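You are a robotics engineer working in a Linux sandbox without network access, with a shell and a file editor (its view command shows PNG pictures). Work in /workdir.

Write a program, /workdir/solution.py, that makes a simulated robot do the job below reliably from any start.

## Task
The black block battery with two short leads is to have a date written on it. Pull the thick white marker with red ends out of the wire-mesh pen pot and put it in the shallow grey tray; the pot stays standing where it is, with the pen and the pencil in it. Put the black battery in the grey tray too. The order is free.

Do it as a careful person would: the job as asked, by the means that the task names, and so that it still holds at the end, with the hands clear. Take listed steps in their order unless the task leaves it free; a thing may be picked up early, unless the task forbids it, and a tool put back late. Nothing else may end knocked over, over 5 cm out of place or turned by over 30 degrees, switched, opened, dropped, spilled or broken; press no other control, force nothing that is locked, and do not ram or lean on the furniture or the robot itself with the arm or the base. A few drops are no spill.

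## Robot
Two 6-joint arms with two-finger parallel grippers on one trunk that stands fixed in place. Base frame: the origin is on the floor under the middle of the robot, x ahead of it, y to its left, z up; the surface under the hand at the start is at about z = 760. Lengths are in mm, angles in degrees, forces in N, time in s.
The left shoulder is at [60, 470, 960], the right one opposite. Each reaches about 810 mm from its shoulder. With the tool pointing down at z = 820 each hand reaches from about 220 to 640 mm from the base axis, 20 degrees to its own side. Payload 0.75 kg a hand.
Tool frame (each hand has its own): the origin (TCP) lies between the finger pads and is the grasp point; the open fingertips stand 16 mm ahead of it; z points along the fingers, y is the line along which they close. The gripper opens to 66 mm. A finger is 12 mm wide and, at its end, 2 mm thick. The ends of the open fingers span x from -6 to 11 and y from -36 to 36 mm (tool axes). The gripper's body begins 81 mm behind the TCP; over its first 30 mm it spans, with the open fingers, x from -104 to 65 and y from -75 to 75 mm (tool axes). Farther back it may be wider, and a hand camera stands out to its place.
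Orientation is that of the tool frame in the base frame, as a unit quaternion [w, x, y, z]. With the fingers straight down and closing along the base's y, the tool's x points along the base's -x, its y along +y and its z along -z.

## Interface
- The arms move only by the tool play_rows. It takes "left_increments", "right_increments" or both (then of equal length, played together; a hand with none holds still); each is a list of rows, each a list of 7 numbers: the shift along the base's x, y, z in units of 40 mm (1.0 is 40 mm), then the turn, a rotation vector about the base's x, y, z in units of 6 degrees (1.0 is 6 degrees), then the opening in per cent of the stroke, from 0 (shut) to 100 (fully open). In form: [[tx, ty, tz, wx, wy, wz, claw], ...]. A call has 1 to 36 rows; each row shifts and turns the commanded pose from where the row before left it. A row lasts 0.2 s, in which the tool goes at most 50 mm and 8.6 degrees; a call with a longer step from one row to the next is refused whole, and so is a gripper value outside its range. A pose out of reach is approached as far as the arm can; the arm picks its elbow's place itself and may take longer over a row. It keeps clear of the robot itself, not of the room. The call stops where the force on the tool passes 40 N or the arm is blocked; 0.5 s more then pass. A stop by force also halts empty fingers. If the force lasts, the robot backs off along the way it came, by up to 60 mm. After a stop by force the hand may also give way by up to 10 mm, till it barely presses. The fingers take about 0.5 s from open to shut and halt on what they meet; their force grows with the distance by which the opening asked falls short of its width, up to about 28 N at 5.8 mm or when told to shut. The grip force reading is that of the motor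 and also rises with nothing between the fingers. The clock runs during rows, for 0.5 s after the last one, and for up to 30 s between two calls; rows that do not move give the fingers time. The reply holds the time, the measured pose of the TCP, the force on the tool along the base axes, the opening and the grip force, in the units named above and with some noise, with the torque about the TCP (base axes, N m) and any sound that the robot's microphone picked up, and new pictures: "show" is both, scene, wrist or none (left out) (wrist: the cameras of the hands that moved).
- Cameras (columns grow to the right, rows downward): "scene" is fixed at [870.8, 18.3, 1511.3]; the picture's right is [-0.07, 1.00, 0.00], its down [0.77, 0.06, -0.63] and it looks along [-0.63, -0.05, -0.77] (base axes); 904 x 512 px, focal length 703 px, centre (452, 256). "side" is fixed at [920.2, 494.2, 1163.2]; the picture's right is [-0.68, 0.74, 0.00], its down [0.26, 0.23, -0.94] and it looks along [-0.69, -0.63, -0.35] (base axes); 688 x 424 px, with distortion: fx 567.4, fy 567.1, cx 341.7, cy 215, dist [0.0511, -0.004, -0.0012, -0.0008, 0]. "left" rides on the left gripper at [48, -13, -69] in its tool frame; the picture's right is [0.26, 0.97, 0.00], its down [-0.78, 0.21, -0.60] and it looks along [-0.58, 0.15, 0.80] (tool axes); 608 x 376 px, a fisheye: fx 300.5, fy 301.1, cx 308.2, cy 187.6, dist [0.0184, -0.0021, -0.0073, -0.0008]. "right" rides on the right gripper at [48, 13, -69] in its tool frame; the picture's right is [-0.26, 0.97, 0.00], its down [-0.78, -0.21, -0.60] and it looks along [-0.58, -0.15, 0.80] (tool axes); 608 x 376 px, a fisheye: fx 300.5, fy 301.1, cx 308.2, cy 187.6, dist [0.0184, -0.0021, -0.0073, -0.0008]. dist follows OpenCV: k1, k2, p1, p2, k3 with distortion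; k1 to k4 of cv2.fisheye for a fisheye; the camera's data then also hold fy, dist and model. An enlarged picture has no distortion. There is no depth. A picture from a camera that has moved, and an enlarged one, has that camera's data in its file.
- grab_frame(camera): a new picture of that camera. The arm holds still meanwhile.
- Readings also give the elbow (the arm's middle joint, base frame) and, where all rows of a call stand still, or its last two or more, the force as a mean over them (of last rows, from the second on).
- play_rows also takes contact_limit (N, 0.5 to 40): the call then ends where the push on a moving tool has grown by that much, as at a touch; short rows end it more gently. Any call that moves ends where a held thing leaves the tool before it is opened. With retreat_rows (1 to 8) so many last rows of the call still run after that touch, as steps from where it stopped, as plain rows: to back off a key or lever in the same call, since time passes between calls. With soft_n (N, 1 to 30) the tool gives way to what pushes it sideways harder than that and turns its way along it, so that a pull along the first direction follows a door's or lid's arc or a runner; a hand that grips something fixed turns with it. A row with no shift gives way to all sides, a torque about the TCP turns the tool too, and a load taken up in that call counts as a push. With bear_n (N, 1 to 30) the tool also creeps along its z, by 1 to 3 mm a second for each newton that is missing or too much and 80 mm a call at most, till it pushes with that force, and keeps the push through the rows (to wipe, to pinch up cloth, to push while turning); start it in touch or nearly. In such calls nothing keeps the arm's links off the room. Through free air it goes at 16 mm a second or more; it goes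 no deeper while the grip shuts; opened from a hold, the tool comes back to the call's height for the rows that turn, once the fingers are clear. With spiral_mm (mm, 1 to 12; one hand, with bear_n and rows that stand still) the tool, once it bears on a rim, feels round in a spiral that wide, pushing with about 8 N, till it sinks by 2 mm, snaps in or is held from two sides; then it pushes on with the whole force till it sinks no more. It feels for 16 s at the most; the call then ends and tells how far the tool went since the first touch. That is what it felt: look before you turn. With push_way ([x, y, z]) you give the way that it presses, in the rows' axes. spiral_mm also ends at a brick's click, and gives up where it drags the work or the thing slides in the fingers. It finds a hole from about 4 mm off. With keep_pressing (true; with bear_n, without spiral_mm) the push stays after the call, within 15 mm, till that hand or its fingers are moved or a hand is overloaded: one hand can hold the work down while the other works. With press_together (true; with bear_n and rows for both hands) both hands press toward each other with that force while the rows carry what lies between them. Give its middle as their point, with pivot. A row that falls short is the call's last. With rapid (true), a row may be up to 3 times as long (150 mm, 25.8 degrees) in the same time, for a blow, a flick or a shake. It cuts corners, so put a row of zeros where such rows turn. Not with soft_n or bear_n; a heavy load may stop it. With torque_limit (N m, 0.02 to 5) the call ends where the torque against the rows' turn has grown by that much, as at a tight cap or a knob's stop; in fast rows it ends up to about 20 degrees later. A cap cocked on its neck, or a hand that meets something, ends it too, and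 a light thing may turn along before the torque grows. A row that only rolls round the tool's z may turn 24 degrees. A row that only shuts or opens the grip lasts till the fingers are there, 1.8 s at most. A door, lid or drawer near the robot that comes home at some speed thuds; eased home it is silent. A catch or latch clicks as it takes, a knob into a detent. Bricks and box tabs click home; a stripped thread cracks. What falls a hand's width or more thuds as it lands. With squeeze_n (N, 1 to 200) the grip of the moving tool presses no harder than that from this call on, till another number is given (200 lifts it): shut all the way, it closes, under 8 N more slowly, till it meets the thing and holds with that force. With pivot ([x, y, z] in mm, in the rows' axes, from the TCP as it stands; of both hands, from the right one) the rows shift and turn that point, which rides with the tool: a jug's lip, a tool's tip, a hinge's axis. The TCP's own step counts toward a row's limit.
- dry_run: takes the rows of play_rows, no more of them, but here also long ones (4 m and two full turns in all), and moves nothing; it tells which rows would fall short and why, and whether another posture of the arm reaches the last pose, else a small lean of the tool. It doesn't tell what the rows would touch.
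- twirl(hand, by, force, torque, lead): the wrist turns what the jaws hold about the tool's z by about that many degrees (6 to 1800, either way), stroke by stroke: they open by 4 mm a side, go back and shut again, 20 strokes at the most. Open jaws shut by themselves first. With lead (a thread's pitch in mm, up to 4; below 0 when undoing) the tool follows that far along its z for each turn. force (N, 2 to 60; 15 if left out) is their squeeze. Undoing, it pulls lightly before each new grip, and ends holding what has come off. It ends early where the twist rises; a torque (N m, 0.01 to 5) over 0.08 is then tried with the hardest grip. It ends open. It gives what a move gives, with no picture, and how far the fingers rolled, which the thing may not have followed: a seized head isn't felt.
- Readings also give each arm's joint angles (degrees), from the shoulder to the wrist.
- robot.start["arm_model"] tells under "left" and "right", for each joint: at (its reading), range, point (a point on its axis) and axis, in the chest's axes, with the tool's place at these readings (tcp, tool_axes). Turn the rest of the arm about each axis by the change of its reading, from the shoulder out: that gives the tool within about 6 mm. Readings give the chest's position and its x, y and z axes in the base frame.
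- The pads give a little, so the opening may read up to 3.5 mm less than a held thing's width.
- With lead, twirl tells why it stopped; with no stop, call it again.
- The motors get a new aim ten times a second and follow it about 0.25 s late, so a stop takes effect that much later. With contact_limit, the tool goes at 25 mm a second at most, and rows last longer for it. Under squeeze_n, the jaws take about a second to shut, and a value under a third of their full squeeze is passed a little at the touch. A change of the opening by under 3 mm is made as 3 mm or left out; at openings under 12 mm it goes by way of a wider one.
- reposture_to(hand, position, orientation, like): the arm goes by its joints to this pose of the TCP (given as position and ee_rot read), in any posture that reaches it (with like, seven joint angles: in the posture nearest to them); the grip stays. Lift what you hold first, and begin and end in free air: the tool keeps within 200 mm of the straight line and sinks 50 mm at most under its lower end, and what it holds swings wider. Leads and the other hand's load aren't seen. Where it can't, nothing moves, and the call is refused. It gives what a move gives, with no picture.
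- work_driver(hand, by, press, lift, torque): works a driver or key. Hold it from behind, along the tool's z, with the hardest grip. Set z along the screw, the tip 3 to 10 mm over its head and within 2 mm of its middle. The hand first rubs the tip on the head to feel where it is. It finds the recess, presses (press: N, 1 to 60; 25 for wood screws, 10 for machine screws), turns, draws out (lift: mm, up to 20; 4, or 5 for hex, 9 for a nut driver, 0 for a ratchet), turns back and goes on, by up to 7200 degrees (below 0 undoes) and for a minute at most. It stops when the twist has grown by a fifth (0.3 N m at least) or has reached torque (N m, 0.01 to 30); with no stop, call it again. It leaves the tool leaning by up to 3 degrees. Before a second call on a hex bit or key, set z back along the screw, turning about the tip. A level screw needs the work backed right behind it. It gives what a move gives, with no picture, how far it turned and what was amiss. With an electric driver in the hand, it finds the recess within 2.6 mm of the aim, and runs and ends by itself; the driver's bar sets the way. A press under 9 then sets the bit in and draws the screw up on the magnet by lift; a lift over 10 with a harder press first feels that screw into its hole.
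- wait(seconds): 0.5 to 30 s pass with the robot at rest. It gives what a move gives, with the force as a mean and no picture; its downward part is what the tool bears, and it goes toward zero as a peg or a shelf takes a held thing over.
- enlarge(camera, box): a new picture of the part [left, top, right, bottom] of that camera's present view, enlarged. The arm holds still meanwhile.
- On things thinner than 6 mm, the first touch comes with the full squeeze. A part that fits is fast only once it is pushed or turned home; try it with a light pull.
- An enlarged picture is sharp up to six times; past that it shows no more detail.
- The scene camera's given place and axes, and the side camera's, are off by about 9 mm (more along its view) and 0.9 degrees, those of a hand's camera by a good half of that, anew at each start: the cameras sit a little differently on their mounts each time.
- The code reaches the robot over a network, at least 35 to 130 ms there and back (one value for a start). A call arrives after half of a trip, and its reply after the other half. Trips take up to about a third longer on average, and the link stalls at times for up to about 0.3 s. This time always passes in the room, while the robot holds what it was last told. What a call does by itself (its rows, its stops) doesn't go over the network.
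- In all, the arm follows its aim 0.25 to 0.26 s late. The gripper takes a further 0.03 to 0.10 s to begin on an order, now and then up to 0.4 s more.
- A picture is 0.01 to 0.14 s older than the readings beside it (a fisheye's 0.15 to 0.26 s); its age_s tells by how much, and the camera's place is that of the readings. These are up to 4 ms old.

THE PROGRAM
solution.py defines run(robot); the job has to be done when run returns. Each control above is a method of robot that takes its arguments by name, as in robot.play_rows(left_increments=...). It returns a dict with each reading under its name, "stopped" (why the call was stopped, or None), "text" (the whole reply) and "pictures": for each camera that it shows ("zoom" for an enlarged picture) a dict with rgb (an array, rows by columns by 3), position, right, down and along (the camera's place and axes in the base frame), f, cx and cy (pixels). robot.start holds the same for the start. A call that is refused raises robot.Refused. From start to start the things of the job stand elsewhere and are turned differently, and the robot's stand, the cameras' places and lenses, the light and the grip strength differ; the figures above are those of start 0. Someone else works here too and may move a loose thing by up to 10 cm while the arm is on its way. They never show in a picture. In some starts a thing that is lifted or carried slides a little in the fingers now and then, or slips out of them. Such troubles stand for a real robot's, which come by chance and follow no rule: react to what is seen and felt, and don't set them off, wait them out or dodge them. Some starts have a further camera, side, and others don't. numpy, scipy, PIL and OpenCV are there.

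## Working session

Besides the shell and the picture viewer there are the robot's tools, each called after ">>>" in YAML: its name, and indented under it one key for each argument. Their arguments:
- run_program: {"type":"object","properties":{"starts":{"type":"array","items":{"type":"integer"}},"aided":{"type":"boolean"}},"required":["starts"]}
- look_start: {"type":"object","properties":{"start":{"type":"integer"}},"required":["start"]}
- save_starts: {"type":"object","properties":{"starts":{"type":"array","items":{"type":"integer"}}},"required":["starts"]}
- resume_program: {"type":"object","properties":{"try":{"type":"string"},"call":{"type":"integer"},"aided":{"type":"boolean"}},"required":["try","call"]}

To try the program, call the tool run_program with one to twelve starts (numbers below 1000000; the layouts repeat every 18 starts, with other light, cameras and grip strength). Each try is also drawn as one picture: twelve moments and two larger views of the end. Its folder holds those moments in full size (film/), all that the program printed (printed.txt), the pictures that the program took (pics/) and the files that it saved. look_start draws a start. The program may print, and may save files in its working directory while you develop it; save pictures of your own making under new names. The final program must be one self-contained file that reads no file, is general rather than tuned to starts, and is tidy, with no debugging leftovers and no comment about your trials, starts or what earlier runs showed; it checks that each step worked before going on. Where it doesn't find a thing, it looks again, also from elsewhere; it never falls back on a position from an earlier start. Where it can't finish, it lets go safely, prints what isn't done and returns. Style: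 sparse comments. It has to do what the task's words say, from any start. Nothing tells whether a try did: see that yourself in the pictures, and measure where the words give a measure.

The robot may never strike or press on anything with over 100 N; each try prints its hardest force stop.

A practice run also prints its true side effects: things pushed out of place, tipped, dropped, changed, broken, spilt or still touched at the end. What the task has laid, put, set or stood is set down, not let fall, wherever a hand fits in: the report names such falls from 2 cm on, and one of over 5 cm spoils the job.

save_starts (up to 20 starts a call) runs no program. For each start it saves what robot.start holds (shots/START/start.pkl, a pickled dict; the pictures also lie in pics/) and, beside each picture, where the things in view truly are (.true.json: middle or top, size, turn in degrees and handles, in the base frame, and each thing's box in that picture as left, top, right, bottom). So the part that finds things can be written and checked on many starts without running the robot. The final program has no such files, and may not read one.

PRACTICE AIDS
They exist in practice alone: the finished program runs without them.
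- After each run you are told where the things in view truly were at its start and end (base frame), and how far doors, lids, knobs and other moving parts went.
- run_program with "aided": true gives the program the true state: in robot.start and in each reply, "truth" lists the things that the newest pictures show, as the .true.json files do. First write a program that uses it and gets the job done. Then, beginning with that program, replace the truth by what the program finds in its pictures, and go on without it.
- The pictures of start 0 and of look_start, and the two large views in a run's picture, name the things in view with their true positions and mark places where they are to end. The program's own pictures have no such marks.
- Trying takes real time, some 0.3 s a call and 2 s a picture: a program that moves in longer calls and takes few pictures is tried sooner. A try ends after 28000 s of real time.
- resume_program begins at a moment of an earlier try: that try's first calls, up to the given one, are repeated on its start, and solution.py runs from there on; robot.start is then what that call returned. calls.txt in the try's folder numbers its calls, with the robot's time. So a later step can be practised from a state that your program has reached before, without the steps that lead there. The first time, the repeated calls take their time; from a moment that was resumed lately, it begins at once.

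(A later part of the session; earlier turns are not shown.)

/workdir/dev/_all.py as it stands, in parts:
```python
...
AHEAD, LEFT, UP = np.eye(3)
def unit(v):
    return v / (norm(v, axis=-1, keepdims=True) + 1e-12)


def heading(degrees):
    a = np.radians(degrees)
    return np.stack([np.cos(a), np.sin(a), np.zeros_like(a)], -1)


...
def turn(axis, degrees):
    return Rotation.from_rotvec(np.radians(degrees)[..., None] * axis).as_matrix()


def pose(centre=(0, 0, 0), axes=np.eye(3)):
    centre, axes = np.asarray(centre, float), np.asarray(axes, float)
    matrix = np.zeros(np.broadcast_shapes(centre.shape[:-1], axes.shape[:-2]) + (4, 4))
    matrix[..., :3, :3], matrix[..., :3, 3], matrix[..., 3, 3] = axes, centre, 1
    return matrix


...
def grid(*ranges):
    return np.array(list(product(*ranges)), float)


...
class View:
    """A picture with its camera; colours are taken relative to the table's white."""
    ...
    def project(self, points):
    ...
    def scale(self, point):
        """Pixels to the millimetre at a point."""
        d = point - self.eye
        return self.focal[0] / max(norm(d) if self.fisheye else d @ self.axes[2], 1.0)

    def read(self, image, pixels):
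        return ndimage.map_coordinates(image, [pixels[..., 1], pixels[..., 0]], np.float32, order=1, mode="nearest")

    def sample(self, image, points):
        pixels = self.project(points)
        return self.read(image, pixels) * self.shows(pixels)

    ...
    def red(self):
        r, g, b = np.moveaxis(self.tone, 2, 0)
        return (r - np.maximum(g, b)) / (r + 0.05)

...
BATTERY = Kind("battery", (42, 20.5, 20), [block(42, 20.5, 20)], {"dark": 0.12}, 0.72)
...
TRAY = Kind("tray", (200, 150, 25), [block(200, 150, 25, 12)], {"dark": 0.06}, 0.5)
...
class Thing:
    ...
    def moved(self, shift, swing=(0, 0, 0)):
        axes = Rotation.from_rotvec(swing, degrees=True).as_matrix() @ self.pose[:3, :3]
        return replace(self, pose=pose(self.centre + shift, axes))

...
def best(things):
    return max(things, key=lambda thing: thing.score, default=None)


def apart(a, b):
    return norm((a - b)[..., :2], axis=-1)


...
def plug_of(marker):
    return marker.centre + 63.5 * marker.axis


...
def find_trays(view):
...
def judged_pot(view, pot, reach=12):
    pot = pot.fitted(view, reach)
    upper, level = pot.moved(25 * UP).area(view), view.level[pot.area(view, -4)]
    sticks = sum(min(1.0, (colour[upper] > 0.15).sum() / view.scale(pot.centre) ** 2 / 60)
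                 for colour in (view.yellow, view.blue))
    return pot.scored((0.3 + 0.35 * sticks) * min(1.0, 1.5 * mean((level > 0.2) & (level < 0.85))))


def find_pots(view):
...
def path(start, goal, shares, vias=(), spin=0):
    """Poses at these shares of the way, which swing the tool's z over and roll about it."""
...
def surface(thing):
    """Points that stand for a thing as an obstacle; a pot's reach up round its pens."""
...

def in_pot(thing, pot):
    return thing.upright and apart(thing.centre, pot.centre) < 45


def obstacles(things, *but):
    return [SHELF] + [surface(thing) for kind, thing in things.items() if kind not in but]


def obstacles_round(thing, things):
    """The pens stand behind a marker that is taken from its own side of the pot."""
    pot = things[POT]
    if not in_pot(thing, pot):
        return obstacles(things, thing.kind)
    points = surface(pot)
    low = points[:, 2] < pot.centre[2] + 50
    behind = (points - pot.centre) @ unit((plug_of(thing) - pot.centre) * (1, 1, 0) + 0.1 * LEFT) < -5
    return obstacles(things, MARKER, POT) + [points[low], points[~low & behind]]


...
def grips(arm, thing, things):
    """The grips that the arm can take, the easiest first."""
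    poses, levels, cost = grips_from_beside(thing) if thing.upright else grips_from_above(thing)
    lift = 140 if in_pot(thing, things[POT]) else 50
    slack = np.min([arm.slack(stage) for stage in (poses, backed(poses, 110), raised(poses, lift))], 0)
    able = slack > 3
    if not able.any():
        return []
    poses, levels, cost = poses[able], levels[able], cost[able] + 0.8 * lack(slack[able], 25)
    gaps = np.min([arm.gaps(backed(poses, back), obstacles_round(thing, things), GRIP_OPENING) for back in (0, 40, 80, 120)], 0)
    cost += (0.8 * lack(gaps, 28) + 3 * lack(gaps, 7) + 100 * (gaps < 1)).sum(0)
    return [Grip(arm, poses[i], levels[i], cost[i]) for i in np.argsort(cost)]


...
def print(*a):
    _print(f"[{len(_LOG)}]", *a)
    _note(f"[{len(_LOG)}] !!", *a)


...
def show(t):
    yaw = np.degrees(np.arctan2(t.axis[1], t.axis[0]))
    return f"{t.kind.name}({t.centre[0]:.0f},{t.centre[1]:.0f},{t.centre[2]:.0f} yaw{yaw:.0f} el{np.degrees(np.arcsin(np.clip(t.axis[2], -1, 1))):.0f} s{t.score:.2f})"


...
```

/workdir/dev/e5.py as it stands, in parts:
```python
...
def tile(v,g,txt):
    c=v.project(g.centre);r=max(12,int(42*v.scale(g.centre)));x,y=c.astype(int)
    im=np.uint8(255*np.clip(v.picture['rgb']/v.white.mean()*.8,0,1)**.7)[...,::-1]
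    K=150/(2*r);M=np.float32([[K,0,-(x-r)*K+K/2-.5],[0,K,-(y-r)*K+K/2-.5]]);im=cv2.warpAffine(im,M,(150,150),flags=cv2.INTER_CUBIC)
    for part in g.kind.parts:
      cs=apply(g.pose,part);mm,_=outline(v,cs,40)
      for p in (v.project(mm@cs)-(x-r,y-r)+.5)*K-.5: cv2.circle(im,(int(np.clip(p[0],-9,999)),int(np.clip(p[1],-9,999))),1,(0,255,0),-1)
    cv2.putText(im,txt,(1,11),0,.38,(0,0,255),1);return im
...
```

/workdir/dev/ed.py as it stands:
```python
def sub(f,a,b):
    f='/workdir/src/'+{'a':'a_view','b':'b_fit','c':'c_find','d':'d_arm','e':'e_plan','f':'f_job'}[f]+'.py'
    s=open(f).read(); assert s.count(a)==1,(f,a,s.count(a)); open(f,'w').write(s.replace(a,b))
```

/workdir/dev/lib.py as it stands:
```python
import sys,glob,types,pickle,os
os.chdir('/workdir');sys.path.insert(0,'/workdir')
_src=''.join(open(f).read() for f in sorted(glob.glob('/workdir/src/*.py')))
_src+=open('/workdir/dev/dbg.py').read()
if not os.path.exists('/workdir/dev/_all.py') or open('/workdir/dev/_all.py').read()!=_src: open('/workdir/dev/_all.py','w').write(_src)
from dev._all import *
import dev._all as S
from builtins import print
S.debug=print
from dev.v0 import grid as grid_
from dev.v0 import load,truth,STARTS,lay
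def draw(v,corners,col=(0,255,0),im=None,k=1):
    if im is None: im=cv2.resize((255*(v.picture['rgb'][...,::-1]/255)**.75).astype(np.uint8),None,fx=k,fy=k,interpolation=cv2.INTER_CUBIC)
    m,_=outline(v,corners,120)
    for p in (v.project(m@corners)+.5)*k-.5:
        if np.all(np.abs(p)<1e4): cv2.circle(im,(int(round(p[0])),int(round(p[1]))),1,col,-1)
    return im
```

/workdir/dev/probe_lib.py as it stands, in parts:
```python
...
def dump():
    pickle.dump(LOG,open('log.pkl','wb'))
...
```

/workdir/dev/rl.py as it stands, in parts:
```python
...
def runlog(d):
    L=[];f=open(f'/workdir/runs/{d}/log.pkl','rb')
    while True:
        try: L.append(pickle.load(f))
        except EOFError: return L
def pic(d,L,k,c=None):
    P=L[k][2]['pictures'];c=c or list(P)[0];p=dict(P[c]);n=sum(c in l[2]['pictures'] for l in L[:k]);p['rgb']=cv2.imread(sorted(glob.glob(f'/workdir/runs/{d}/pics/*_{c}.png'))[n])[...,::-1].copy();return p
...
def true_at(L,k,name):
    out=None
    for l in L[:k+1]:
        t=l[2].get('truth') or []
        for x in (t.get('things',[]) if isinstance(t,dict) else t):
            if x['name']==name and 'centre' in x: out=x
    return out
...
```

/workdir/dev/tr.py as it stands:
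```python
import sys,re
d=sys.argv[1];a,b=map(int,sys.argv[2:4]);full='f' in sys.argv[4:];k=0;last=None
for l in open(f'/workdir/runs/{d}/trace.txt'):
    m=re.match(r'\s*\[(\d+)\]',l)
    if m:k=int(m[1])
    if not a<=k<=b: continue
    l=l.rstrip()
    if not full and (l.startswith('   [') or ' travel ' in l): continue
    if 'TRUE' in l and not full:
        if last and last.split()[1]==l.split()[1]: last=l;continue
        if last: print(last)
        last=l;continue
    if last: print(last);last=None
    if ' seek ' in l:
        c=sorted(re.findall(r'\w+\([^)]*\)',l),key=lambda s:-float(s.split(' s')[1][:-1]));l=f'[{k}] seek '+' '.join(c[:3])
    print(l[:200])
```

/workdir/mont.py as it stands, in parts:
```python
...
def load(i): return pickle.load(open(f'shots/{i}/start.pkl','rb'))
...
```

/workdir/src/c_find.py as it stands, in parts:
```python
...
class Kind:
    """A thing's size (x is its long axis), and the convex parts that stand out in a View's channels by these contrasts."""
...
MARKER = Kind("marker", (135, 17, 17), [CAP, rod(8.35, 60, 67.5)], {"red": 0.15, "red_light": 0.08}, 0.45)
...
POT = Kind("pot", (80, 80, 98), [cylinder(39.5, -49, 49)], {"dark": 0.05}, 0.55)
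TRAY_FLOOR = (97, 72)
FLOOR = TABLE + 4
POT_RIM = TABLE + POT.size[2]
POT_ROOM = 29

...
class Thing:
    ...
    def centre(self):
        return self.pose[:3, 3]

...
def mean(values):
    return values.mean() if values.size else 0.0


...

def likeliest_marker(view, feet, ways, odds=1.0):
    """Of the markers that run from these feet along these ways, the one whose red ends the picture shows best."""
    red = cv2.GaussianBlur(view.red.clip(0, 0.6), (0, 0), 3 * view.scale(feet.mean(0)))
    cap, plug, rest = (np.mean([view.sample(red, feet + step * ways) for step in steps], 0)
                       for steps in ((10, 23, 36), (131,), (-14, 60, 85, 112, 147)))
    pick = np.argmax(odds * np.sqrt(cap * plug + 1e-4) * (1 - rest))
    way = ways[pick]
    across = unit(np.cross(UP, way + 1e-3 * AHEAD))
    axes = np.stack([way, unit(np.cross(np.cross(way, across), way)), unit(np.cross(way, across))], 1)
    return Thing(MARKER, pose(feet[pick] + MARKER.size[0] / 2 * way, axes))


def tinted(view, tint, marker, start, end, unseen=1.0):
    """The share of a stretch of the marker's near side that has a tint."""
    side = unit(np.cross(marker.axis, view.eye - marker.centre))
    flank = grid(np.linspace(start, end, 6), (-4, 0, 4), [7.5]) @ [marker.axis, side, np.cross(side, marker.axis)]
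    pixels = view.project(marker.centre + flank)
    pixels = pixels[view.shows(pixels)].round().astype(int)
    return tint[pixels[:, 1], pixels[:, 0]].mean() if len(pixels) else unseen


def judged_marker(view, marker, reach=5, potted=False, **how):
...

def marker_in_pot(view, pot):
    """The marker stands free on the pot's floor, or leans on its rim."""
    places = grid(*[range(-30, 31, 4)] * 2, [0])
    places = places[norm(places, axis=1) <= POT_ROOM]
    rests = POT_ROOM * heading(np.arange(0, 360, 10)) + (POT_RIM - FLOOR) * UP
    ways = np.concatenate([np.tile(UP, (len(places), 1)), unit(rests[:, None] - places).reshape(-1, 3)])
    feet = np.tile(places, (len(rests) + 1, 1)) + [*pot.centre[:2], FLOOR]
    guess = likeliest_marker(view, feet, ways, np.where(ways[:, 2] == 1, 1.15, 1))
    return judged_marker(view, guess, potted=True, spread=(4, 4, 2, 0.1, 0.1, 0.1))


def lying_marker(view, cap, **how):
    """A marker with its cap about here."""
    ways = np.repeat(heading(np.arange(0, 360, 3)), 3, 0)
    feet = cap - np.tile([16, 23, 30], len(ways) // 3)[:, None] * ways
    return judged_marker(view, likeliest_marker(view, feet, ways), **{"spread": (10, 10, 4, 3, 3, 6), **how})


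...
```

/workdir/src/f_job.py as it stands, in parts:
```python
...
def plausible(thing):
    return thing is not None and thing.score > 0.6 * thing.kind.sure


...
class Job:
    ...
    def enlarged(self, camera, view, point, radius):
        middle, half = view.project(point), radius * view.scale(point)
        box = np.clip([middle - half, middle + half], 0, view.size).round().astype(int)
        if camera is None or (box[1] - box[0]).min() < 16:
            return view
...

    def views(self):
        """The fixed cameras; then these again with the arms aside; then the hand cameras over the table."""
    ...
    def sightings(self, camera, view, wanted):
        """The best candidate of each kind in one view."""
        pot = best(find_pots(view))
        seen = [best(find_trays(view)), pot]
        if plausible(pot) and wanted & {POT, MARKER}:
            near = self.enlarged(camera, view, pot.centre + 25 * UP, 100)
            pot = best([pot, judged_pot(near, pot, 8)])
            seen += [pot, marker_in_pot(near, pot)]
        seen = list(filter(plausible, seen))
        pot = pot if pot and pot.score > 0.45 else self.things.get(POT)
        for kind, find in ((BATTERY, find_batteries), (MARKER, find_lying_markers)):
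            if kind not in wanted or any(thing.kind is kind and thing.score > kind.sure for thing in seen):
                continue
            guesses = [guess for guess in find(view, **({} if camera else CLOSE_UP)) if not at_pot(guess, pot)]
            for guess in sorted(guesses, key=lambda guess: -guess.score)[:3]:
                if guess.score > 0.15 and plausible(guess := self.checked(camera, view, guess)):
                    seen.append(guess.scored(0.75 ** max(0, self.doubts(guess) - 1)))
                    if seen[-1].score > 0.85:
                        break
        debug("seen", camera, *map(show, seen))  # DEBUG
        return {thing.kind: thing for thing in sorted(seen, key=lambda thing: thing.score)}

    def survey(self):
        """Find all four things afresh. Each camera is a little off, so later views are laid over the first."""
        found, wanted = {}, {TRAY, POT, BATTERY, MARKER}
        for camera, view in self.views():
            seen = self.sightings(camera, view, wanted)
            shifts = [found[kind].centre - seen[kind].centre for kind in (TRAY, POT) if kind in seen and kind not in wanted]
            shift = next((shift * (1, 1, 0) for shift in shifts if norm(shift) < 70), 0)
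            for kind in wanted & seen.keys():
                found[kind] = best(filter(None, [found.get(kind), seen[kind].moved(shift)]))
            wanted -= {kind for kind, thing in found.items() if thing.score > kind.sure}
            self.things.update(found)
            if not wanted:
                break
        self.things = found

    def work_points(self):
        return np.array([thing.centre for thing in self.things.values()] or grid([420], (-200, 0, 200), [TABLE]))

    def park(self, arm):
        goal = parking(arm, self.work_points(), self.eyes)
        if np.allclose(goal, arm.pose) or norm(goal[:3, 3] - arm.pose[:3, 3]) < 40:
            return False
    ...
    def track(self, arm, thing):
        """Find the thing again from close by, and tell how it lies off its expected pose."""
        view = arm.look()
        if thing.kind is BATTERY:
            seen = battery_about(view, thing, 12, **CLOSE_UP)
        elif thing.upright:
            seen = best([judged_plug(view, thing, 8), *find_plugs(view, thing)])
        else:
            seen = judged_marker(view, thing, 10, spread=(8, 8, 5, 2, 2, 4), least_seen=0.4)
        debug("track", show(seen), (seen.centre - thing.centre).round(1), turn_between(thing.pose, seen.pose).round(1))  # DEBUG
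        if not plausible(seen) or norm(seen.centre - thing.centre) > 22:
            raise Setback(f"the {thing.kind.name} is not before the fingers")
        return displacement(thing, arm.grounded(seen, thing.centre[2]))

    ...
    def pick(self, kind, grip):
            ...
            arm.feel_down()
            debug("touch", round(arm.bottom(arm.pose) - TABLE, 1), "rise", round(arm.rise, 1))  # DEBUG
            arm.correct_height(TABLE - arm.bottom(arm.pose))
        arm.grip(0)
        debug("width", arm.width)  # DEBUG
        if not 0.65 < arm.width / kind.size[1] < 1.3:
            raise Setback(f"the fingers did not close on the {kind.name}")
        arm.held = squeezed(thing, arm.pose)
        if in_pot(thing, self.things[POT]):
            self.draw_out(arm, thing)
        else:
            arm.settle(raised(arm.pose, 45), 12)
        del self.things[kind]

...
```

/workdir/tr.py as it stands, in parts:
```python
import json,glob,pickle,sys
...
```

```bash
cd /workdir && grep -l "slipped" runs/*/printed.txt; grep -h "slipped" runs/*/printed.txt; python dev/tr.py 017_start210 44 49 f | cut -c1-250; sed -n 44,50p runs/017_start210/calls.txt | cut -c1-200; python - <<'EOF'
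import sys;sys.path.insert(0,'dev')
from rl import *
L=runlog('017_start210')
for k in (46,47): print(L[k][2]['text'][:700]);print()
EOF
```

```text
runs/011_start1/printed.txt
runs/011_start2/printed.txt
runs/013_start3/printed.txt
runs/017_start210/printed.txt
Trying again: the battery has slipped out of the fingers
Trying again: the battery has slipped out of the fingers
[16] Trying again: the battery has slipped out of the fingers
[47] Trying again: the battery has slipped out of the fingers
   [44] t90.2 left at [ 312.4 -101.1  782. ] err [ 1.1 -1.  -6.5] [-0.1 -0.1 -0.1] F [-7.9, 15.6, 9.0] w 47.9 sl 42.0
[44] touch 2.7 rise 4.4
      TRUE torch battery [ 317. -111.  770.] yaw -69.0 tilt 1
   [45] t91.6 left at [ 311.4 -103.   778.8] err [-1.  -1.9 -0.5] [-0.5  0.  -0.1] F [-2.7, 5.8, 6.5] w 21.0 sl 43.0
[45] width 21.0
      TRUE torch battery [ 317. -100.  783.] yaw -69.0 tilt 3
   [46] t93.0 left at [310.5 -93.4 791.4] err [ -0.9   9.6 -32.4] [2.7 0.9 0.1] F [1.2, -5.2, -8.9] w 21.0 sl 43.0
      TRUE torch battery [ 322. -121.  770.] yaw -79.0 tilt 0
   [47] t95.0 left at [ 314.3 -103.8  823. ] err [ 2.9 -0.8 -0.8] [0.3 0.3 0.1] F [-4.6, 8.8, -0.2] w 0.0 sl 38.0 stopped in row 3 (left hand): the held thing left the tool;
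[47] !! Trying again: the battery has slipped out of the fingers
   [48] t96.0 left at [ 313.5 -102.2  826.4] err [ -0.8   1.6 -10.6] [1.  0.5 0. ] F [-4.6, 10.5, -5.1] w 0.0 sl 36.0
   [49] t97.4 left at [ 314.  -102.1  827.2] err [0.5 0.1 0.8] [ 0.  -0.2 -0. ] F [-1.1, 4.9, -4.0] w 16.0 sl 36.0
44 90.2 s play_rows
45 91.6 s play_rows
46 93.0 s play_rows
47 95.0 s play_rows
48 96.0 s play_rows
49 97.4 s play_rows
50 99.6 s play_rows
time: 93.0
left_position: [310.5, -93.4, 789.7]
left_ee_rot: [0.161, 0.532, 0.825, -0.101]
left_force: [1.2, -5.2, -8.9]
left_wrist_torque: [-0.38, -0.19, 0.01]
left_gripper_width: 21.0
left_finger_force: 32.8
left_joint angles: [66.2, 51.0, 0.0, 64.2, -0.6, 43.0, 0.9]
left_elbow: [169.0, 223.2, 1103.2]
right_position: [312.5, -465.1, 1051.5]
right_ee_rot: [-0.026, 0.012, 1.0, 0.013]
right_force: [4.0, 1.2, -0.9]
right_wrist_torque: [-0.07, -0.04, 0.03]
right_gripper_width: 35.0
right_finger_force: 0.0
right_joint angles: [-0.1, -18.1, 0.0, 110.6, 1.6, 90.5, 1.2]
right_elbow: [23.0, -470.1, 1264.0]
left joints allow a turn about the tool's z of: [170.0, -170.0]
chest position: [-0.2, 0.1, 96

time: 95.0
left_position: [314.3, -103.8, 821.3]
left_ee_rot: [0.177, 0.529, 0.822, -0.115]
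left_force: [-4.6, 8.8, -0.2]
left_wrist_torque: [-0.37, -0.14, 0.04]
left_gripper_width: 0.0
left_finger_force: 24.1
left_joint angles: [66.2, 49.0, 0.0, 62.2, -0.3, 44.4, 0.8]
left_elbow: [166.9, 227.0, 1112.0]
right_position: [312.3, -465.2, 1051.5]
right_ee_rot: [-0.026, 0.012, 1.0, 0.013]
right_force: [-5.8, -0.1, -6.1]
right_wrist_torque: [-0.02, -0.38, -0.02]
right_gripper_width: 35.0
right_finger_force: 0.2
right_joint angles: [-0.1, -18.2, 0.0, 110.6, 1.6, 90.6, 1.1]
right_elbow: [23.0, -470.1, 1264.0]
left joints allow a turn about the tool's z of: [170.0, -170.0]
chest position: [-0.2, 0.1,
```

```bash
cd /workdir/dev && cat > mz.py <<'EOF'
# caches enlarged pot pictures
from rl import *
out=[]
for d in sorted(os.listdir('runs')):
    if d<'014' or not os.path.exists(f'runs/{d}/log.pkl'): continue
    L=runlog(d);seen=set();cam=None
    for k,l in enumerate(L):
        if l[0]=='grab_frame': cam=l[1]['camera'];kk=k
        if l[0]=='enlarge' and k==kk+1:
            T={n:true_at(L,k,n) for n in ('pen','pencil','marker pen','pen pot')}
            key=(cam,str(T['marker pen']['centre'][2]>800),str(T['pen']['centre']),str(T['pencil']['centre']))
            if key in seen or l[1]['box'][2]-l[1]['box'][0]<110: continue
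            seen.add(key);v=View(pic(d,L,kk));p=best(find_pots(v))
            z=pic(d,L,k);near=View(z,v.white);p=best([p,judged_pot(near,p,8)])
            if apart(p.centre,np.array(T['pen pot']['centre']))<60: out.append(dict(d=d,k=k,cam=cam,picture=z,white=v.white,pot=p.pose,T=T))
pickle.dump(out,open('dev/pots.pkl','wb'));print(len(out))
EOF
OMP_NUM_THREADS=1 python mz.py && cat > t6.py <<'EOF'
from rl import *
P=pickle.load(open('dev/pots.pkl','rb'));ims=[]
for e in P[::len(P)//6][:6]:
    v=View(e['picture'],e['white']);im=cv2.resize(e['picture']['rgb'][...,::-1],(300,300))
    c=cv2.resize(np.uint8(np.clip(np.stack([v.blue,v.yellow,v.red],-1)*500,0,255)),(300,300));ims.append(np.vstack([im,c]));print(e['picture']['rgb'].shape,e['T']['pen'],e['T']['pencil']) if len(ims)==1 else 0
cv2.imwrite('v/t.png',np.hstack(ims))
EOF
python t6.py
```

```text
73
(512, 904, 3) {'name': 'pen', 'centre': [519.0, -28.0, 835.0], 'size': [142.0, 12.0, 10.0], 'yaw': 92.0, 'tilt': 97, 'foot_top_z': [763.0, 906.0]} {'name': 'pencil', 'centre': [548.0, -16.0, 849.0], 'size': [172.0, 8.0, 8.0], 'yaw': 151.0, 'tilt': 96, 'foot_top_z': [763.0, 935.0]}
```

View /workdir/v/t.png

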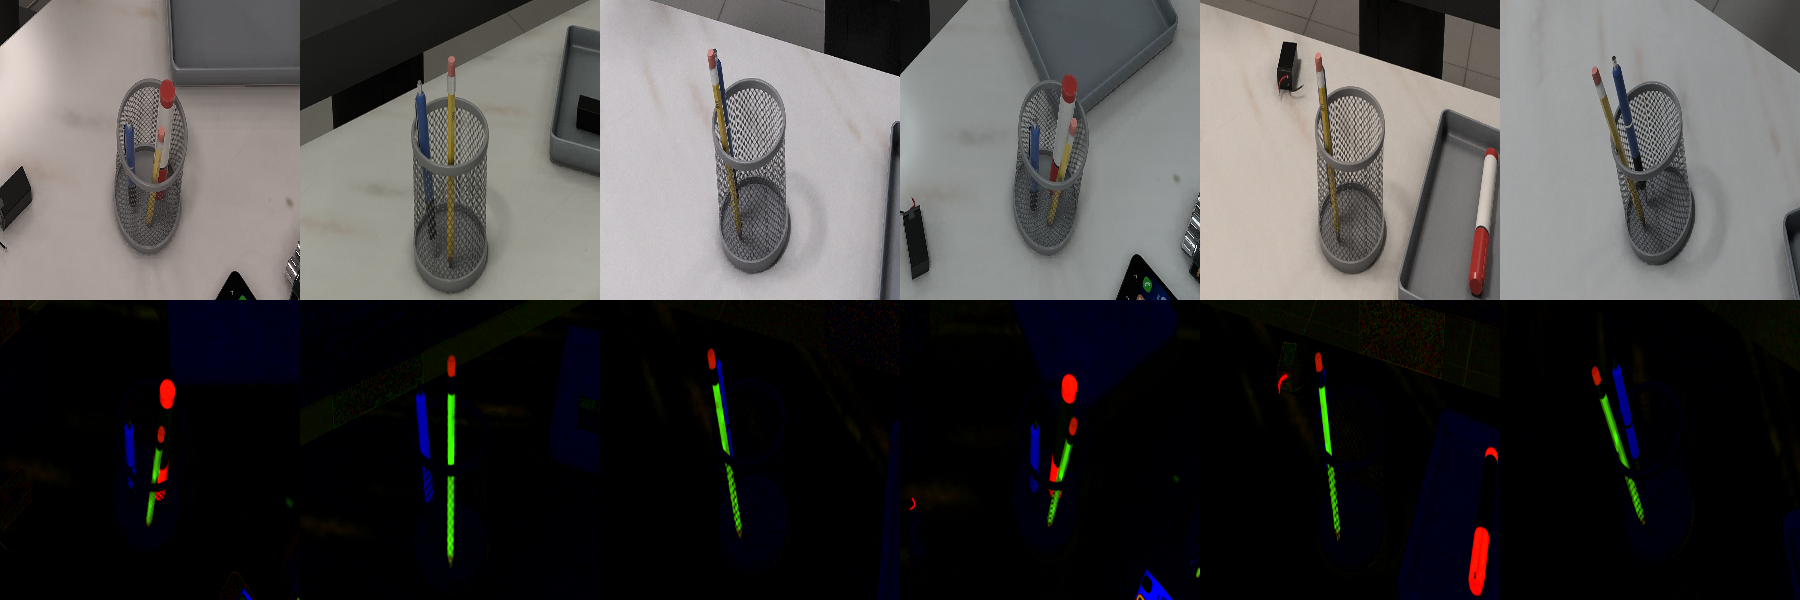

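```bash
cd /workdir/dev && cat > e_.py <<'EOF'
from ed import sub
s=open('/workdir/src/c_find.py').read()
a=s.index('def likeliest_marker(');b=s.index('def tinted(')
s=s[:a]+'''def stick(kind, foot, way, score=0.0):
    across = unit(np.cross(UP, way + 1e-3 * AHEAD))
    up = unit(np.cross(way, across))
    return Thing(kind, pose(foot + kind.size[0] / 2 * way, np.stack([way, np.cross(up, way), up], 1)), score)


def colour_along(view, colour, feet, ways, *stretches):
    """How strongly a colour shows at each set of distances along the lines from these feet."""
    colour = cv2.GaussianBlur(colour, (0, 0), 3 * view.scale(feet.mean(0)))
    return [np.mean([view.sample(colour, feet + step * ways) for step in steps], 0) for steps in stretches]


def likeliest_marker(view, feet, ways, odds=1.0):
    """Of the markers that run from these feet along these ways, the one whose red ends the picture shows best."""
    cap, plug, rest = colour_along(view, view.red.clip(0, 0.6), feet, ways, (10, 23, 36), (131,), (-14, 60, 85, 112, 147))
    pick = np.argmax(odds * np.sqrt(cap * plug + 1e-4) * (1 - rest))
    return stick(MARKER, feet[pick], ways[pick])


'''+s[b:]
a=s.index('def marker_in_pot(');b=s.index('def lying_marker(')
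s=s[:a]+'''def stands_in(pot, kind):
    """The feet and ways of a stick that stands free on the pot's floor, or leans on its rim."""
    room = POT_INSIDE - kind.size[1] / 2
    places = grid(*[range(-34, 35, 4)] * 2, [0])
    places = places[norm(places, axis=1) <= room]
    rests = room * heading(np.arange(0, 360, 10)) + (POT_RIM - FLOOR) * UP
    ways = np.concatenate([np.tile(UP, (len(places), 1)), unit(rests[:, None] - places).reshape(-1, 3)])
    return np.tile(places, (len(rests) + 1, 1)) + [*pot.centre[:2], FLOOR], ways


def marker_in_pot(view, pot):
    feet, ways = stands_in(pot, MARKER)
    guess = likeliest_marker(view, feet, ways, np.where(ways[:, 2] == 1, 1.15, 1))
    return judged_marker(view, guess, potted=True, spread=(4, 4, 2, 0.1, 0.1, 0.1))


def pens_in_pot(view, pot):
    for kind, colour, start, end in ((PEN, view.blue, 42, 128), (PENCIL, view.yellow, 14, 143)):
        feet, ways = stands_in(pot, kind)
        within, beyond = colour_along(view, np.float32(colour > 0.15), feet, ways,
                                      np.linspace(start + 4, end - 4, 12), (start - 12, end + 10))
        score = (within - 0.5 * beyond) * (ways[:, 2] < 1)
        yield stick(kind, feet[score.argmax()], ways[score.argmax()], score.max())


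'''+s[b:]
open('/workdir/src/c_find.py','w').write(s)
sub('c','POT_ROOM = 29','POT_INSIDE = 37.5')
sub('c','''TRAY_FLOOR =''','''PEN = Kind("pen", (142, 11, 11), [], {}, 0.35)
PENCIL = Kind("pencil", (172, 8, 8), [], {}, 0.35)
TRAY_FLOOR =''')
EOF
python e_.py && cat > t6.py <<'EOF'
from rl import *
P=pickle.load(open('dev/pots.pkl','rb'));R={}
for e in P:
    v=View(e['picture'],e['white']);pot=Thing(POT,e['pot']);T=e['T'];pc=np.array(T['pen pot']['centre'])
    for g in pens_in_pot(v,pot):
        t=T[g.kind.name];ax=turn(UP,t['yaw'])@np.array([np.cos(np.radians(t['tilt'])),0,np.sin(np.radians(t['tilt']))])
        at=lambda c,a:c+a*(890-c[2])/a[2]
        err=(at(g.centre,g.axis)-pot.centre-(at(np.array(t['centre']),ax)-pc))[:2]
        R.setdefault((e['cam'],g.kind.name),[]).append((e['d'][4:],round(float(g.score),2),*err.round().astype(int).tolist()))
for k,r in R.items():
    a=np.array([x[1:] for x in r]);print(k,len(r),np.percentile(a[:,0],[0,10,50]),np.median(a[:,1:],0),np.percentile(norm(a[:,1:],axis=1),[50,90,100]).round(1),[x for x in r if np.hypot(*x[2:])>9])
EOF
OMP_NUM_THREADS=1 python t6.py
```

```text
('scene', 'pen') 68 [0.05  0.362 0.62 ] [ 1. -1.] [ 3.2 17.  55.5] [('start10', 0.62, 2, -11), ('start10', 0.62, 2, -11), ('start14', 0.59, 4, -18), ('start14', 0.59, 4, -18), ('start16', 0.64, -17, 1), ('start14', 0.59, 4, -18), ('start14', 0.59, 4, -18), ('start16', 0.64, -17, 1), ('start16', 0.64, -17, 1), ('start16', 0.64, -17, 1), ('start200', 0.59, 8, -14), ('start200', 0.57, 8, -14), ('start201', 0.61, -17, 0), ('start201', 0.61, -17, 0), ('start203', 0.45, 15, 0), ('start203', 0.45, 15, 0), ('start203', 0.46, 13, 0), ('start207', 0.61, 14, -4), ('start207', 0.61, 14, -4), ('start203', 0.45, 15, 0), ('start203', 0.45, 13, 0), ('start207', 0.61, 14,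 -4), ('start207', 0.61, 14, -4), ('start212', 0.55, -31, 46)]
('scene', 'pencil') 68 [0.15  0.557 0.63 ] [ 1. -1.] [ 2.   6.2 24. ] [('start202', 0.59, 9, -13), ('start202', 0.56, 9, -13), ('start203', 0.72, 3, -10), ('start203', 0.67, 23, -7)]
('side', 'pen') 5 [0.52  0.572 0.65 ] [-31.  58.] [71.6 72.6 73.2] [('start36', 0.65, -42, 58), ('start36', 0.65, -42, 58), ('start212', 0.52, 39, 62), ('start212', 0.7, -31, 42)]
('side', 'pencil') 5 [0.66  0.676 0.7  ] [1. 2.] [ 2.  13.4 17.5] [('start212', 0.7, 9, 15)]
```

```bash
cd /workdir/dev && cat > t7.py <<'EOF'
from rl import *
P=pickle.load(open('dev/pots.pkl','rb'));R={};steps=np.arange(-8,185,4)
for e in P:
    v=View(e['picture'],e['white']);pot=Thing(POT,e['pot']);T=e['T'];pc=np.array(T['pen pot']['centre'])
    for n,col in(('pen',v.blue),('pencil',v.yellow)):
        t=T[n];ax=turn(UP,t['yaw'])@np.array([np.cos(np.radians(t['tilt'])),0,np.sin(np.radians(t['tilt']))])
        c=np.array(t['centre'])-pc+pot.centre;foot=c+ax*(764-c[2])/ax[2];side=unit(np.cross(ax,v.eye-c))
        R.setdefault((e['cam'],n),[]).append(np.max([v.sample(col,foot+steps[:,None]*ax+k*side) for k in(-3,-1.5,0,1.5,3)],0))
for k,r in R.items(): print(k,' '.join(f'{s}:{int(100*x)}' for s,x in zip(steps,np.median(r,0))))
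EOF
OMP_NUM_THREADS=1 python t7.py
```

```text
('scene', 'pen') -8:2 -4:2 0:2 4:2 8:2 12:2 16:2 20:2 24:2 28:2 32:1 36:2 40:1 44:1 48:20 52:24 56:22 60:24 64:24 68:25 72:26 76:25 80:22 84:27 88:28 92:29 96:30 100:30 104:30 108:30 112:30 116:30 120:31 124:31 128:34 132:32 136:5 140:0 144:0 148:0 152:0 156:0 160:0 164:0 168:0 172:0 176:0 180:0 184:0
('scene', 'pencil') -8:-3 -4:-2 0:0 4:5 8:9 12:21 16:30 20:34 24:36 28:35 32:38 36:40 40:37 44:37 48:36 52:36 56:33 60:34 64:29 68:25 72:28 76:30 80:34 84:35 88:32 92:45 96:51 100:49 104:49 108:49 112:48 116:45 120:47 124:47 128:46 132:45 136:44 140:44 144:39 148:2 152:0 156:0 160:4 164:4 168:4 172:3 176:1 180:0 184:0
('side', 'pen') -8:2 -4:2 0:2 4:2 8:3 12:2 16:2 20:2 24:2 28:2 32:2 36:2 40:2 44:3 48:12 52:23 56:25 60:26 64:25 68:26 72:25 76:26 80:10 84:2 88:3 92:34 96:34 100:34 104:33 108:33 112:33 116:34 120:34 124:34 128:32 132:34 136:10 140:0 144:0 148:0 152:0 156:1 160:2 164:1 168:1 172:1 176:1 180:0 184:0
('side', 'pencil') -8:-2 -4:-3 0:-2 4:5 8:12 12:13 16:48 20:43 24:40 28:45 32:35 36:42 40:39 44:43 48:45 52:40 56:47 60:41 64:44 68:43 72:38 76:38 80:30 84:0 88:7 92:46 96:59 100:65 104:58 108:54 112:54 116:54 120:55 124:55 128:54 132:56 136:58 140:59 144:59 148:23 152:3 156:1 160:1 164:3 168:4 172:3 176:3 180:0 184:0
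```

```bash
cd /workdir/dev && cat > e_.py <<'EOF'
from ed import sub
sub('c','(PEN, view.blue, 42, 128), (PENCIL, view.yellow, 14, 143)','(PEN, view.blue, 47, 134), (PENCIL, view.yellow, 12, 146)')
sub('c','''        within, beyond = colour_along(view, np.float32(colour > 0.15), feet, ways,
                                      np.linspace(start + 4, end - 4, 12), (start - 12, end + 10))
        score = (within - 0.5 * beyond) * (ways[:, 2] < 1)
''','''        middle, ends, beyond = colour_along(view, np.float32(colour > 0.15), feet, ways, np.linspace(start, end, 12),
                                            (start + 5, end - 5), (start - 5, end + 5))
        score = middle + ends - beyond
''')
EOF
python e_.py; OMP_NUM_THREADS=1 python t6.py
```

```text
('scene', 'pen') 68 [0.1   0.684 1.12 ] [ 1. -1.] [ 1.4  5.7 15.6] [('start212', 1.14, -10, 12)]
('scene', 'pencil') 68 [0.49  0.851 1.085] [ 1. -1.] [ 1.4  4.4 24. ] [('start202', 0.86, 9, -12), ('start202', 0.82, 9, -12), ('start203', 1.21, 19, -11), ('start203', 1.16, 23, -7)]
('side', 'pen') 5 [0.95 1.05 1.21] [ 1. -1.] [ 9.1 71.8 81.4] [('start15', 1.2, 9, -1), ('start212', 0.95, 36, 73), ('start212', 1.37, -30, 49)]
('side', 'pencil') 5 [1.16  1.168 1.26 ] [1. 0.] [ 1.4 13.4 17.5] [('start212', 1.26, 9, 15)]
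```

```bash
cd /workdir/dev && cat > t7.py <<'EOF'
from rl import *
P=pickle.load(open('dev/pots.pkl','rb'));ims=[];done=set()
for e in P:
    v=View(e['picture'],e['white']);pot=Thing(POT,e['pot']);G=list(pens_in_pot(v,pot))
    if (min(g.score for g in G)<.75 or '202' in e['d']) and e['d'][4:] not in done:
        done.add(e['d'][4:]);print(e['d'],[show(g) for g in G],(v.white/v.white.mean()).round(2))
        im=e['picture']['rgb'][...,::-1].copy()
        for g in G:
            for p in v.project(g.centre+np.linspace(-1,1,14)[:,None]*g.axis*g.kind.size[0]/2): cv2.circle(im,p.astype(int).tolist(),2,(0,255,0),-1)
        c=np.uint8(np.clip(np.stack([v.blue,v.yellow,v.red],-1)*600,0,255));ims.append(cv2.resize(np.vstack([im[:,250:650],c[:,250:650]]),None,fx=.6,fy=.6))
cv2.imwrite('v/t.png',np.hstack(ims[:7]))
EOF
OMP_NUM_THREADS=1 python t7.py
```

```text
014_start15 ['pen(415,-110,835 yaw-162 el86 s1.03)', 'pencil(441,-94,849 yaw-44 el81 s0.49)'] [1.06 1.01 0.93]
014_start17 ['pen(494,-65,835 yaw-108 el86 s0.67)', 'pencil(521,-50,849 yaw-32 el82 s1.18)'] [1.1  1.   0.91]
015_start36 ['pen(451,-77,834 yaw-48 el82 s0.74)', 'pencil(484,-68,849 yaw-56 el82 s1.09)'] [1.01 0.99 1.  ]
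016_start202 ['pen(416,-133,834 yaw-67 el81 s1.02)', 'pencil(440,-114,839 yaw-48 el61 s0.86)'] [1.06 1.   0.93]
016_start203 ['pen(389,-126,835 yaw-72 el86 s0.70)', 'pencil(418,-111,849 yaw-24 el80 s0.94)'] [1.04 0.99 0.97]
016_start205 ['pen(471,29,835 yaw0 el90 s0.10)', 'pencil(497,43,849 yaw-32 el82 s1.13)'] [1.06 1.   0.94]
017_start210 ['pen(485,-38,834 yaw-31 el83 s0.55)', 'pencil(515,-23,849 yaw-32 el82 s1.02)'] [1.03 1.01 0.96]
```

View /workdir/v/t.png

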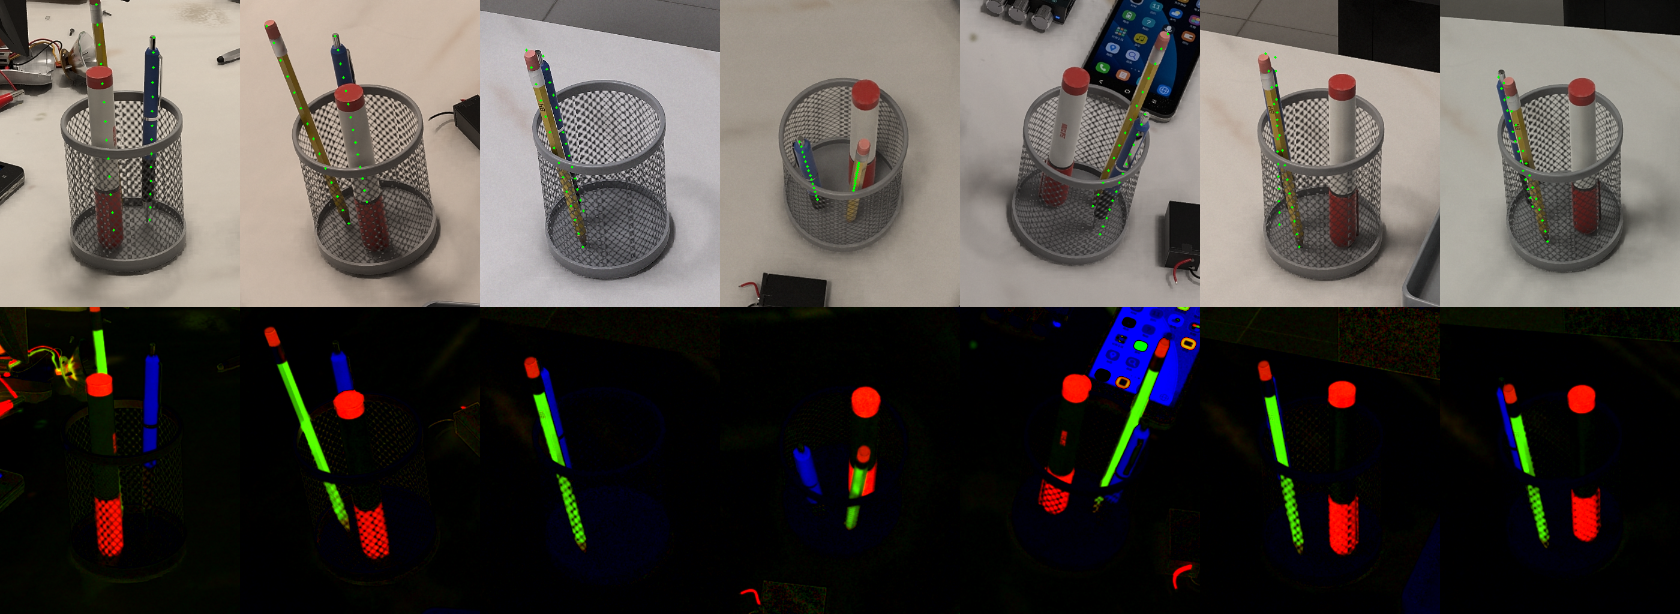

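```bash
cd /workdir/dev && cat > e_.py <<'EOF'
from ed import sub
sub('c','''def pens_in_pot(view, pot):
''','''def pens_in_pot(view, pot):
    """The pen and the pencil; a stretch that another stick may hide counts a little."""
    sticks = np.max([view.blue, view.yellow, view.red], 0) > 0.15
''')
sub('c','''        middle, ends, beyond = colour_along(view, np.float32(colour > 0.15), feet, ways, np.linspace(start, end, 12),
                                            (start + 5, end - 5), (start - 5, end + 5))
        score = middle + ends - beyond
''','''        middle, ends, beyond = colour_along(view, np.maximum(colour > 0.15, 0.2 * sticks), feet, ways,
                                            np.linspace(start, end, 12), (start + 5, end - 5), (start - 5, end + 5))
        score = (middle + ends - beyond) / 1.5
''')
sub('c','''PEN = Kind("pen", (142, 11, 11), [], {}, 0.35)
PENCIL = Kind("pencil", (172, 8, 8), [], {}, 0.35)''','''PEN = Kind("pen", (142, 11, 11), [], {}, 0.5)
PENCIL = Kind("pencil", (172, 8, 8), [], {}, 0.5)''')
sub('e','''    """The pens stand behind a marker that is taken from its own side of the pot."""
    pot = things[POT]
    if not in_pot(thing, pot):
        return obstacles(things, thing.kind)
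    points = surface(pot)
    low = points[:, 2] < pot.centre[2] + 50
    behind = (points - pot.centre) @ unit((plug_of(thing) - pot.centre) * (1, 1, 0) + 0.1 * LEFT) < -5
    return obstacles(things, MARKER, POT) + [points[low], points[~low & behind]]
''','''    """Only a hand that takes the marker out of the pot may go in among the pens."""
    if not thing.upright:
        return obstacles(things, thing.kind, PEN, PENCIL)
    pot = surface(things[POT])
    return obstacles(things, MARKER, POT) + [pot[pot[:, 2] < POT_RIM + 1]]
''')
sub('e','''def in_pot(thing, pot):
    return thing.upright and apart(thing.centre, pot.centre) < 45


''','')
sub('e','140 if in_pot(thing, things[POT]) else 50','140 if thing.upright else 50')
sub('f','''        if in_pot(thing, self.things[POT]):
            self.draw_out''','''        if thing.upright:
            self.draw_out''')
sub('f','''        pot = best(find_pots(view))
        seen = [best(find_trays(view)), pot]
        if plausible(pot) and wanted & {POT, MARKER}:
            near = self.enlarged(camera, view, pot.centre + 25 * UP, 100)
            pot = best([pot, judged_pot(near, pot, 8)])
            seen += [pot, marker_in_pot(near, pot)]
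        seen = list(filter(plausible, seen))
''','''        pot, seen = best(find_pots(view)), []
        if plausible(pot) and wanted & {POT, MARKER}:
            near = self.enlarged(camera, view, pot.centre + 30 * UP, 105)
            pot = best([pot, judged_pot(near, pot, 8)])
            seen += [*pens_in_pot(near, pot), *filter(plausible, [marker_in_pot(near, pot)])]
        seen += filter(plausible, [pot, best(find_trays(view))])
''')
s=open('/workdir/src/f_job.py').read()
a=s.index('    def survey(');b=s.index('    def work_points(')
s=s[:a]+'''    def survey(self):
        """Find everything afresh.

        Each camera is a little off, so later views are laid over the first, and what stands in the pot goes with the pot.
        """
        found, things, wanted = {}, {}, {TRAY, POT, BATTERY, MARKER}
        for camera, view in self.views():
            seen = self.sightings(camera, view, wanted)
            shifts = [found[kind].centre - seen[kind].centre for kind in (POT, TRAY) if kind in seen and kind not in wanted]
            shift = next((shift for shift in shifts if norm(shift) < 70), 0)
            for kind in (wanted | {PEN, PENCIL}) & seen.keys():
                thing = seen[kind].moved(-seen[POT].centre if seen[kind].upright else shift)
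                found[kind] = best(filter(None, [found.get(kind), thing]))
            things = {kind: thing.moved(found[POT].centre) if thing.upright else thing for kind, thing in found.items()}
            wanted -= {kind for kind, thing in found.items() if thing.score > kind.sure}
            self.things.update(things)
            if not wanted:
                break
        self.things = things

'''+s[b:]
open('/workdir/src/f_job.py','w').write(s)
sub('f','''[thing.centre for thing in self.things.values()] or''','''[thing.centre for thing in self.things.values() if not thing.upright] or''')
EOF
python e_.py; OMP_NUM_THREADS=1 python t6.py; cat pl.py
```

```text
('scene', 'pen') 68 [0.14  0.45  0.745] [ 1. -1.] [ 1.4  5.7 24.7] [('start205', 0.14, 23, 9), ('start205', 0.14, 23, 9), ('start205', 0.14, 23, 9), ('start205', 0.14, 23, 9), ('start212', 0.76, -10, 12)]
('scene', 'pencil') 68 [0.36  0.564 0.725] [ 1. -1.] [ 1.4  5.5 24. ] [('start202', 0.59, 9, -12), ('start202', 0.55, 9, -12), ('start203', 0.81, 19, -11), ('start203', 0.77, 23, -7)]
('side', 'pen') 5 [0.63  0.698 0.81 ] [ 1. -1.] [ 9.1 71.8 81.4] [('start15', 0.8, 9, -1), ('start212', 0.63, 36, 73), ('start212', 0.92, -30, 49)]
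('side', 'pencil') 5 [0.77  0.778 0.84 ] [1. 0.] [ 1.4 13.4 17.5] [('start212', 0.84, 9, 15)]
from lib import *
import time
from e1 import tbat
class Fake:
    Refused=RuntimeError
    def __init__(s,i): s.start=load(i)
def things(i):
    T=lay(i)
    m=Thing(MARKER,pose(T['marker pen']['centre'],np.array([[0,0,1],[0,1,0],[-1,0,0.]]).T))
    return {TRAY:standing(TRAY,T['parts tray']['centre'],T['parts tray']['yaw']),POT:standing(POT,T['pen pot']['centre']),BATTERY:standing(BATTERY,tbat(T),T['torch battery']['yaw']),MARKER:m}
def bare(i):
    T=lay(i);c=np.array(T['pen pot']['centre'])*(1,1,0);P=grid(range(-152,60,16),range(-400,400,16),[0])@turn(UP,T['pen pot']['yaw']+90).T+c
    th=things(i);return P[(apart(P,c)>85)&(np.abs(apply(inv(th[TRAY].pose),P)[:,:2])>(145,120)).any(1)&(apart(P,th[BATTERY].centre)>60)]
if __name__=='__main__':
  for i in map(int,sys.argv[1:]):
    J=Job(Fake(i));J.things=things(i);J.bare=bare(i);print('---',i)
    for k in (BATTERY,BATTERY,BATTERY,MARKER):
        if J.stowed(k): continue
        t0=time.time();th=J.things[k];g,pl=J.plan(th);held=squeezed(th,g.pose)
        c,goal=J.rest(g,held,pl);J.things[k]=Thing(k,goal@held.pose)
        print('     ',k.name,'gaps',g.arm.gaps(g.pose[None],obstacles_round(th,J.things),48).ravel().round(),'sl',g.arm.slack(g.pose).round(),'-> ',show(J.things[k]),'in',inside(J.things[TRAY],J.things[k].pose,k).round(),'sl',g.arm.slack(goal).round(),'gaps',g.arm.gaps(goal[None],obstacles(J.things,k),release_opening(k),held).ravel().round(),f'{time.time()-t0:.1f}s')
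```

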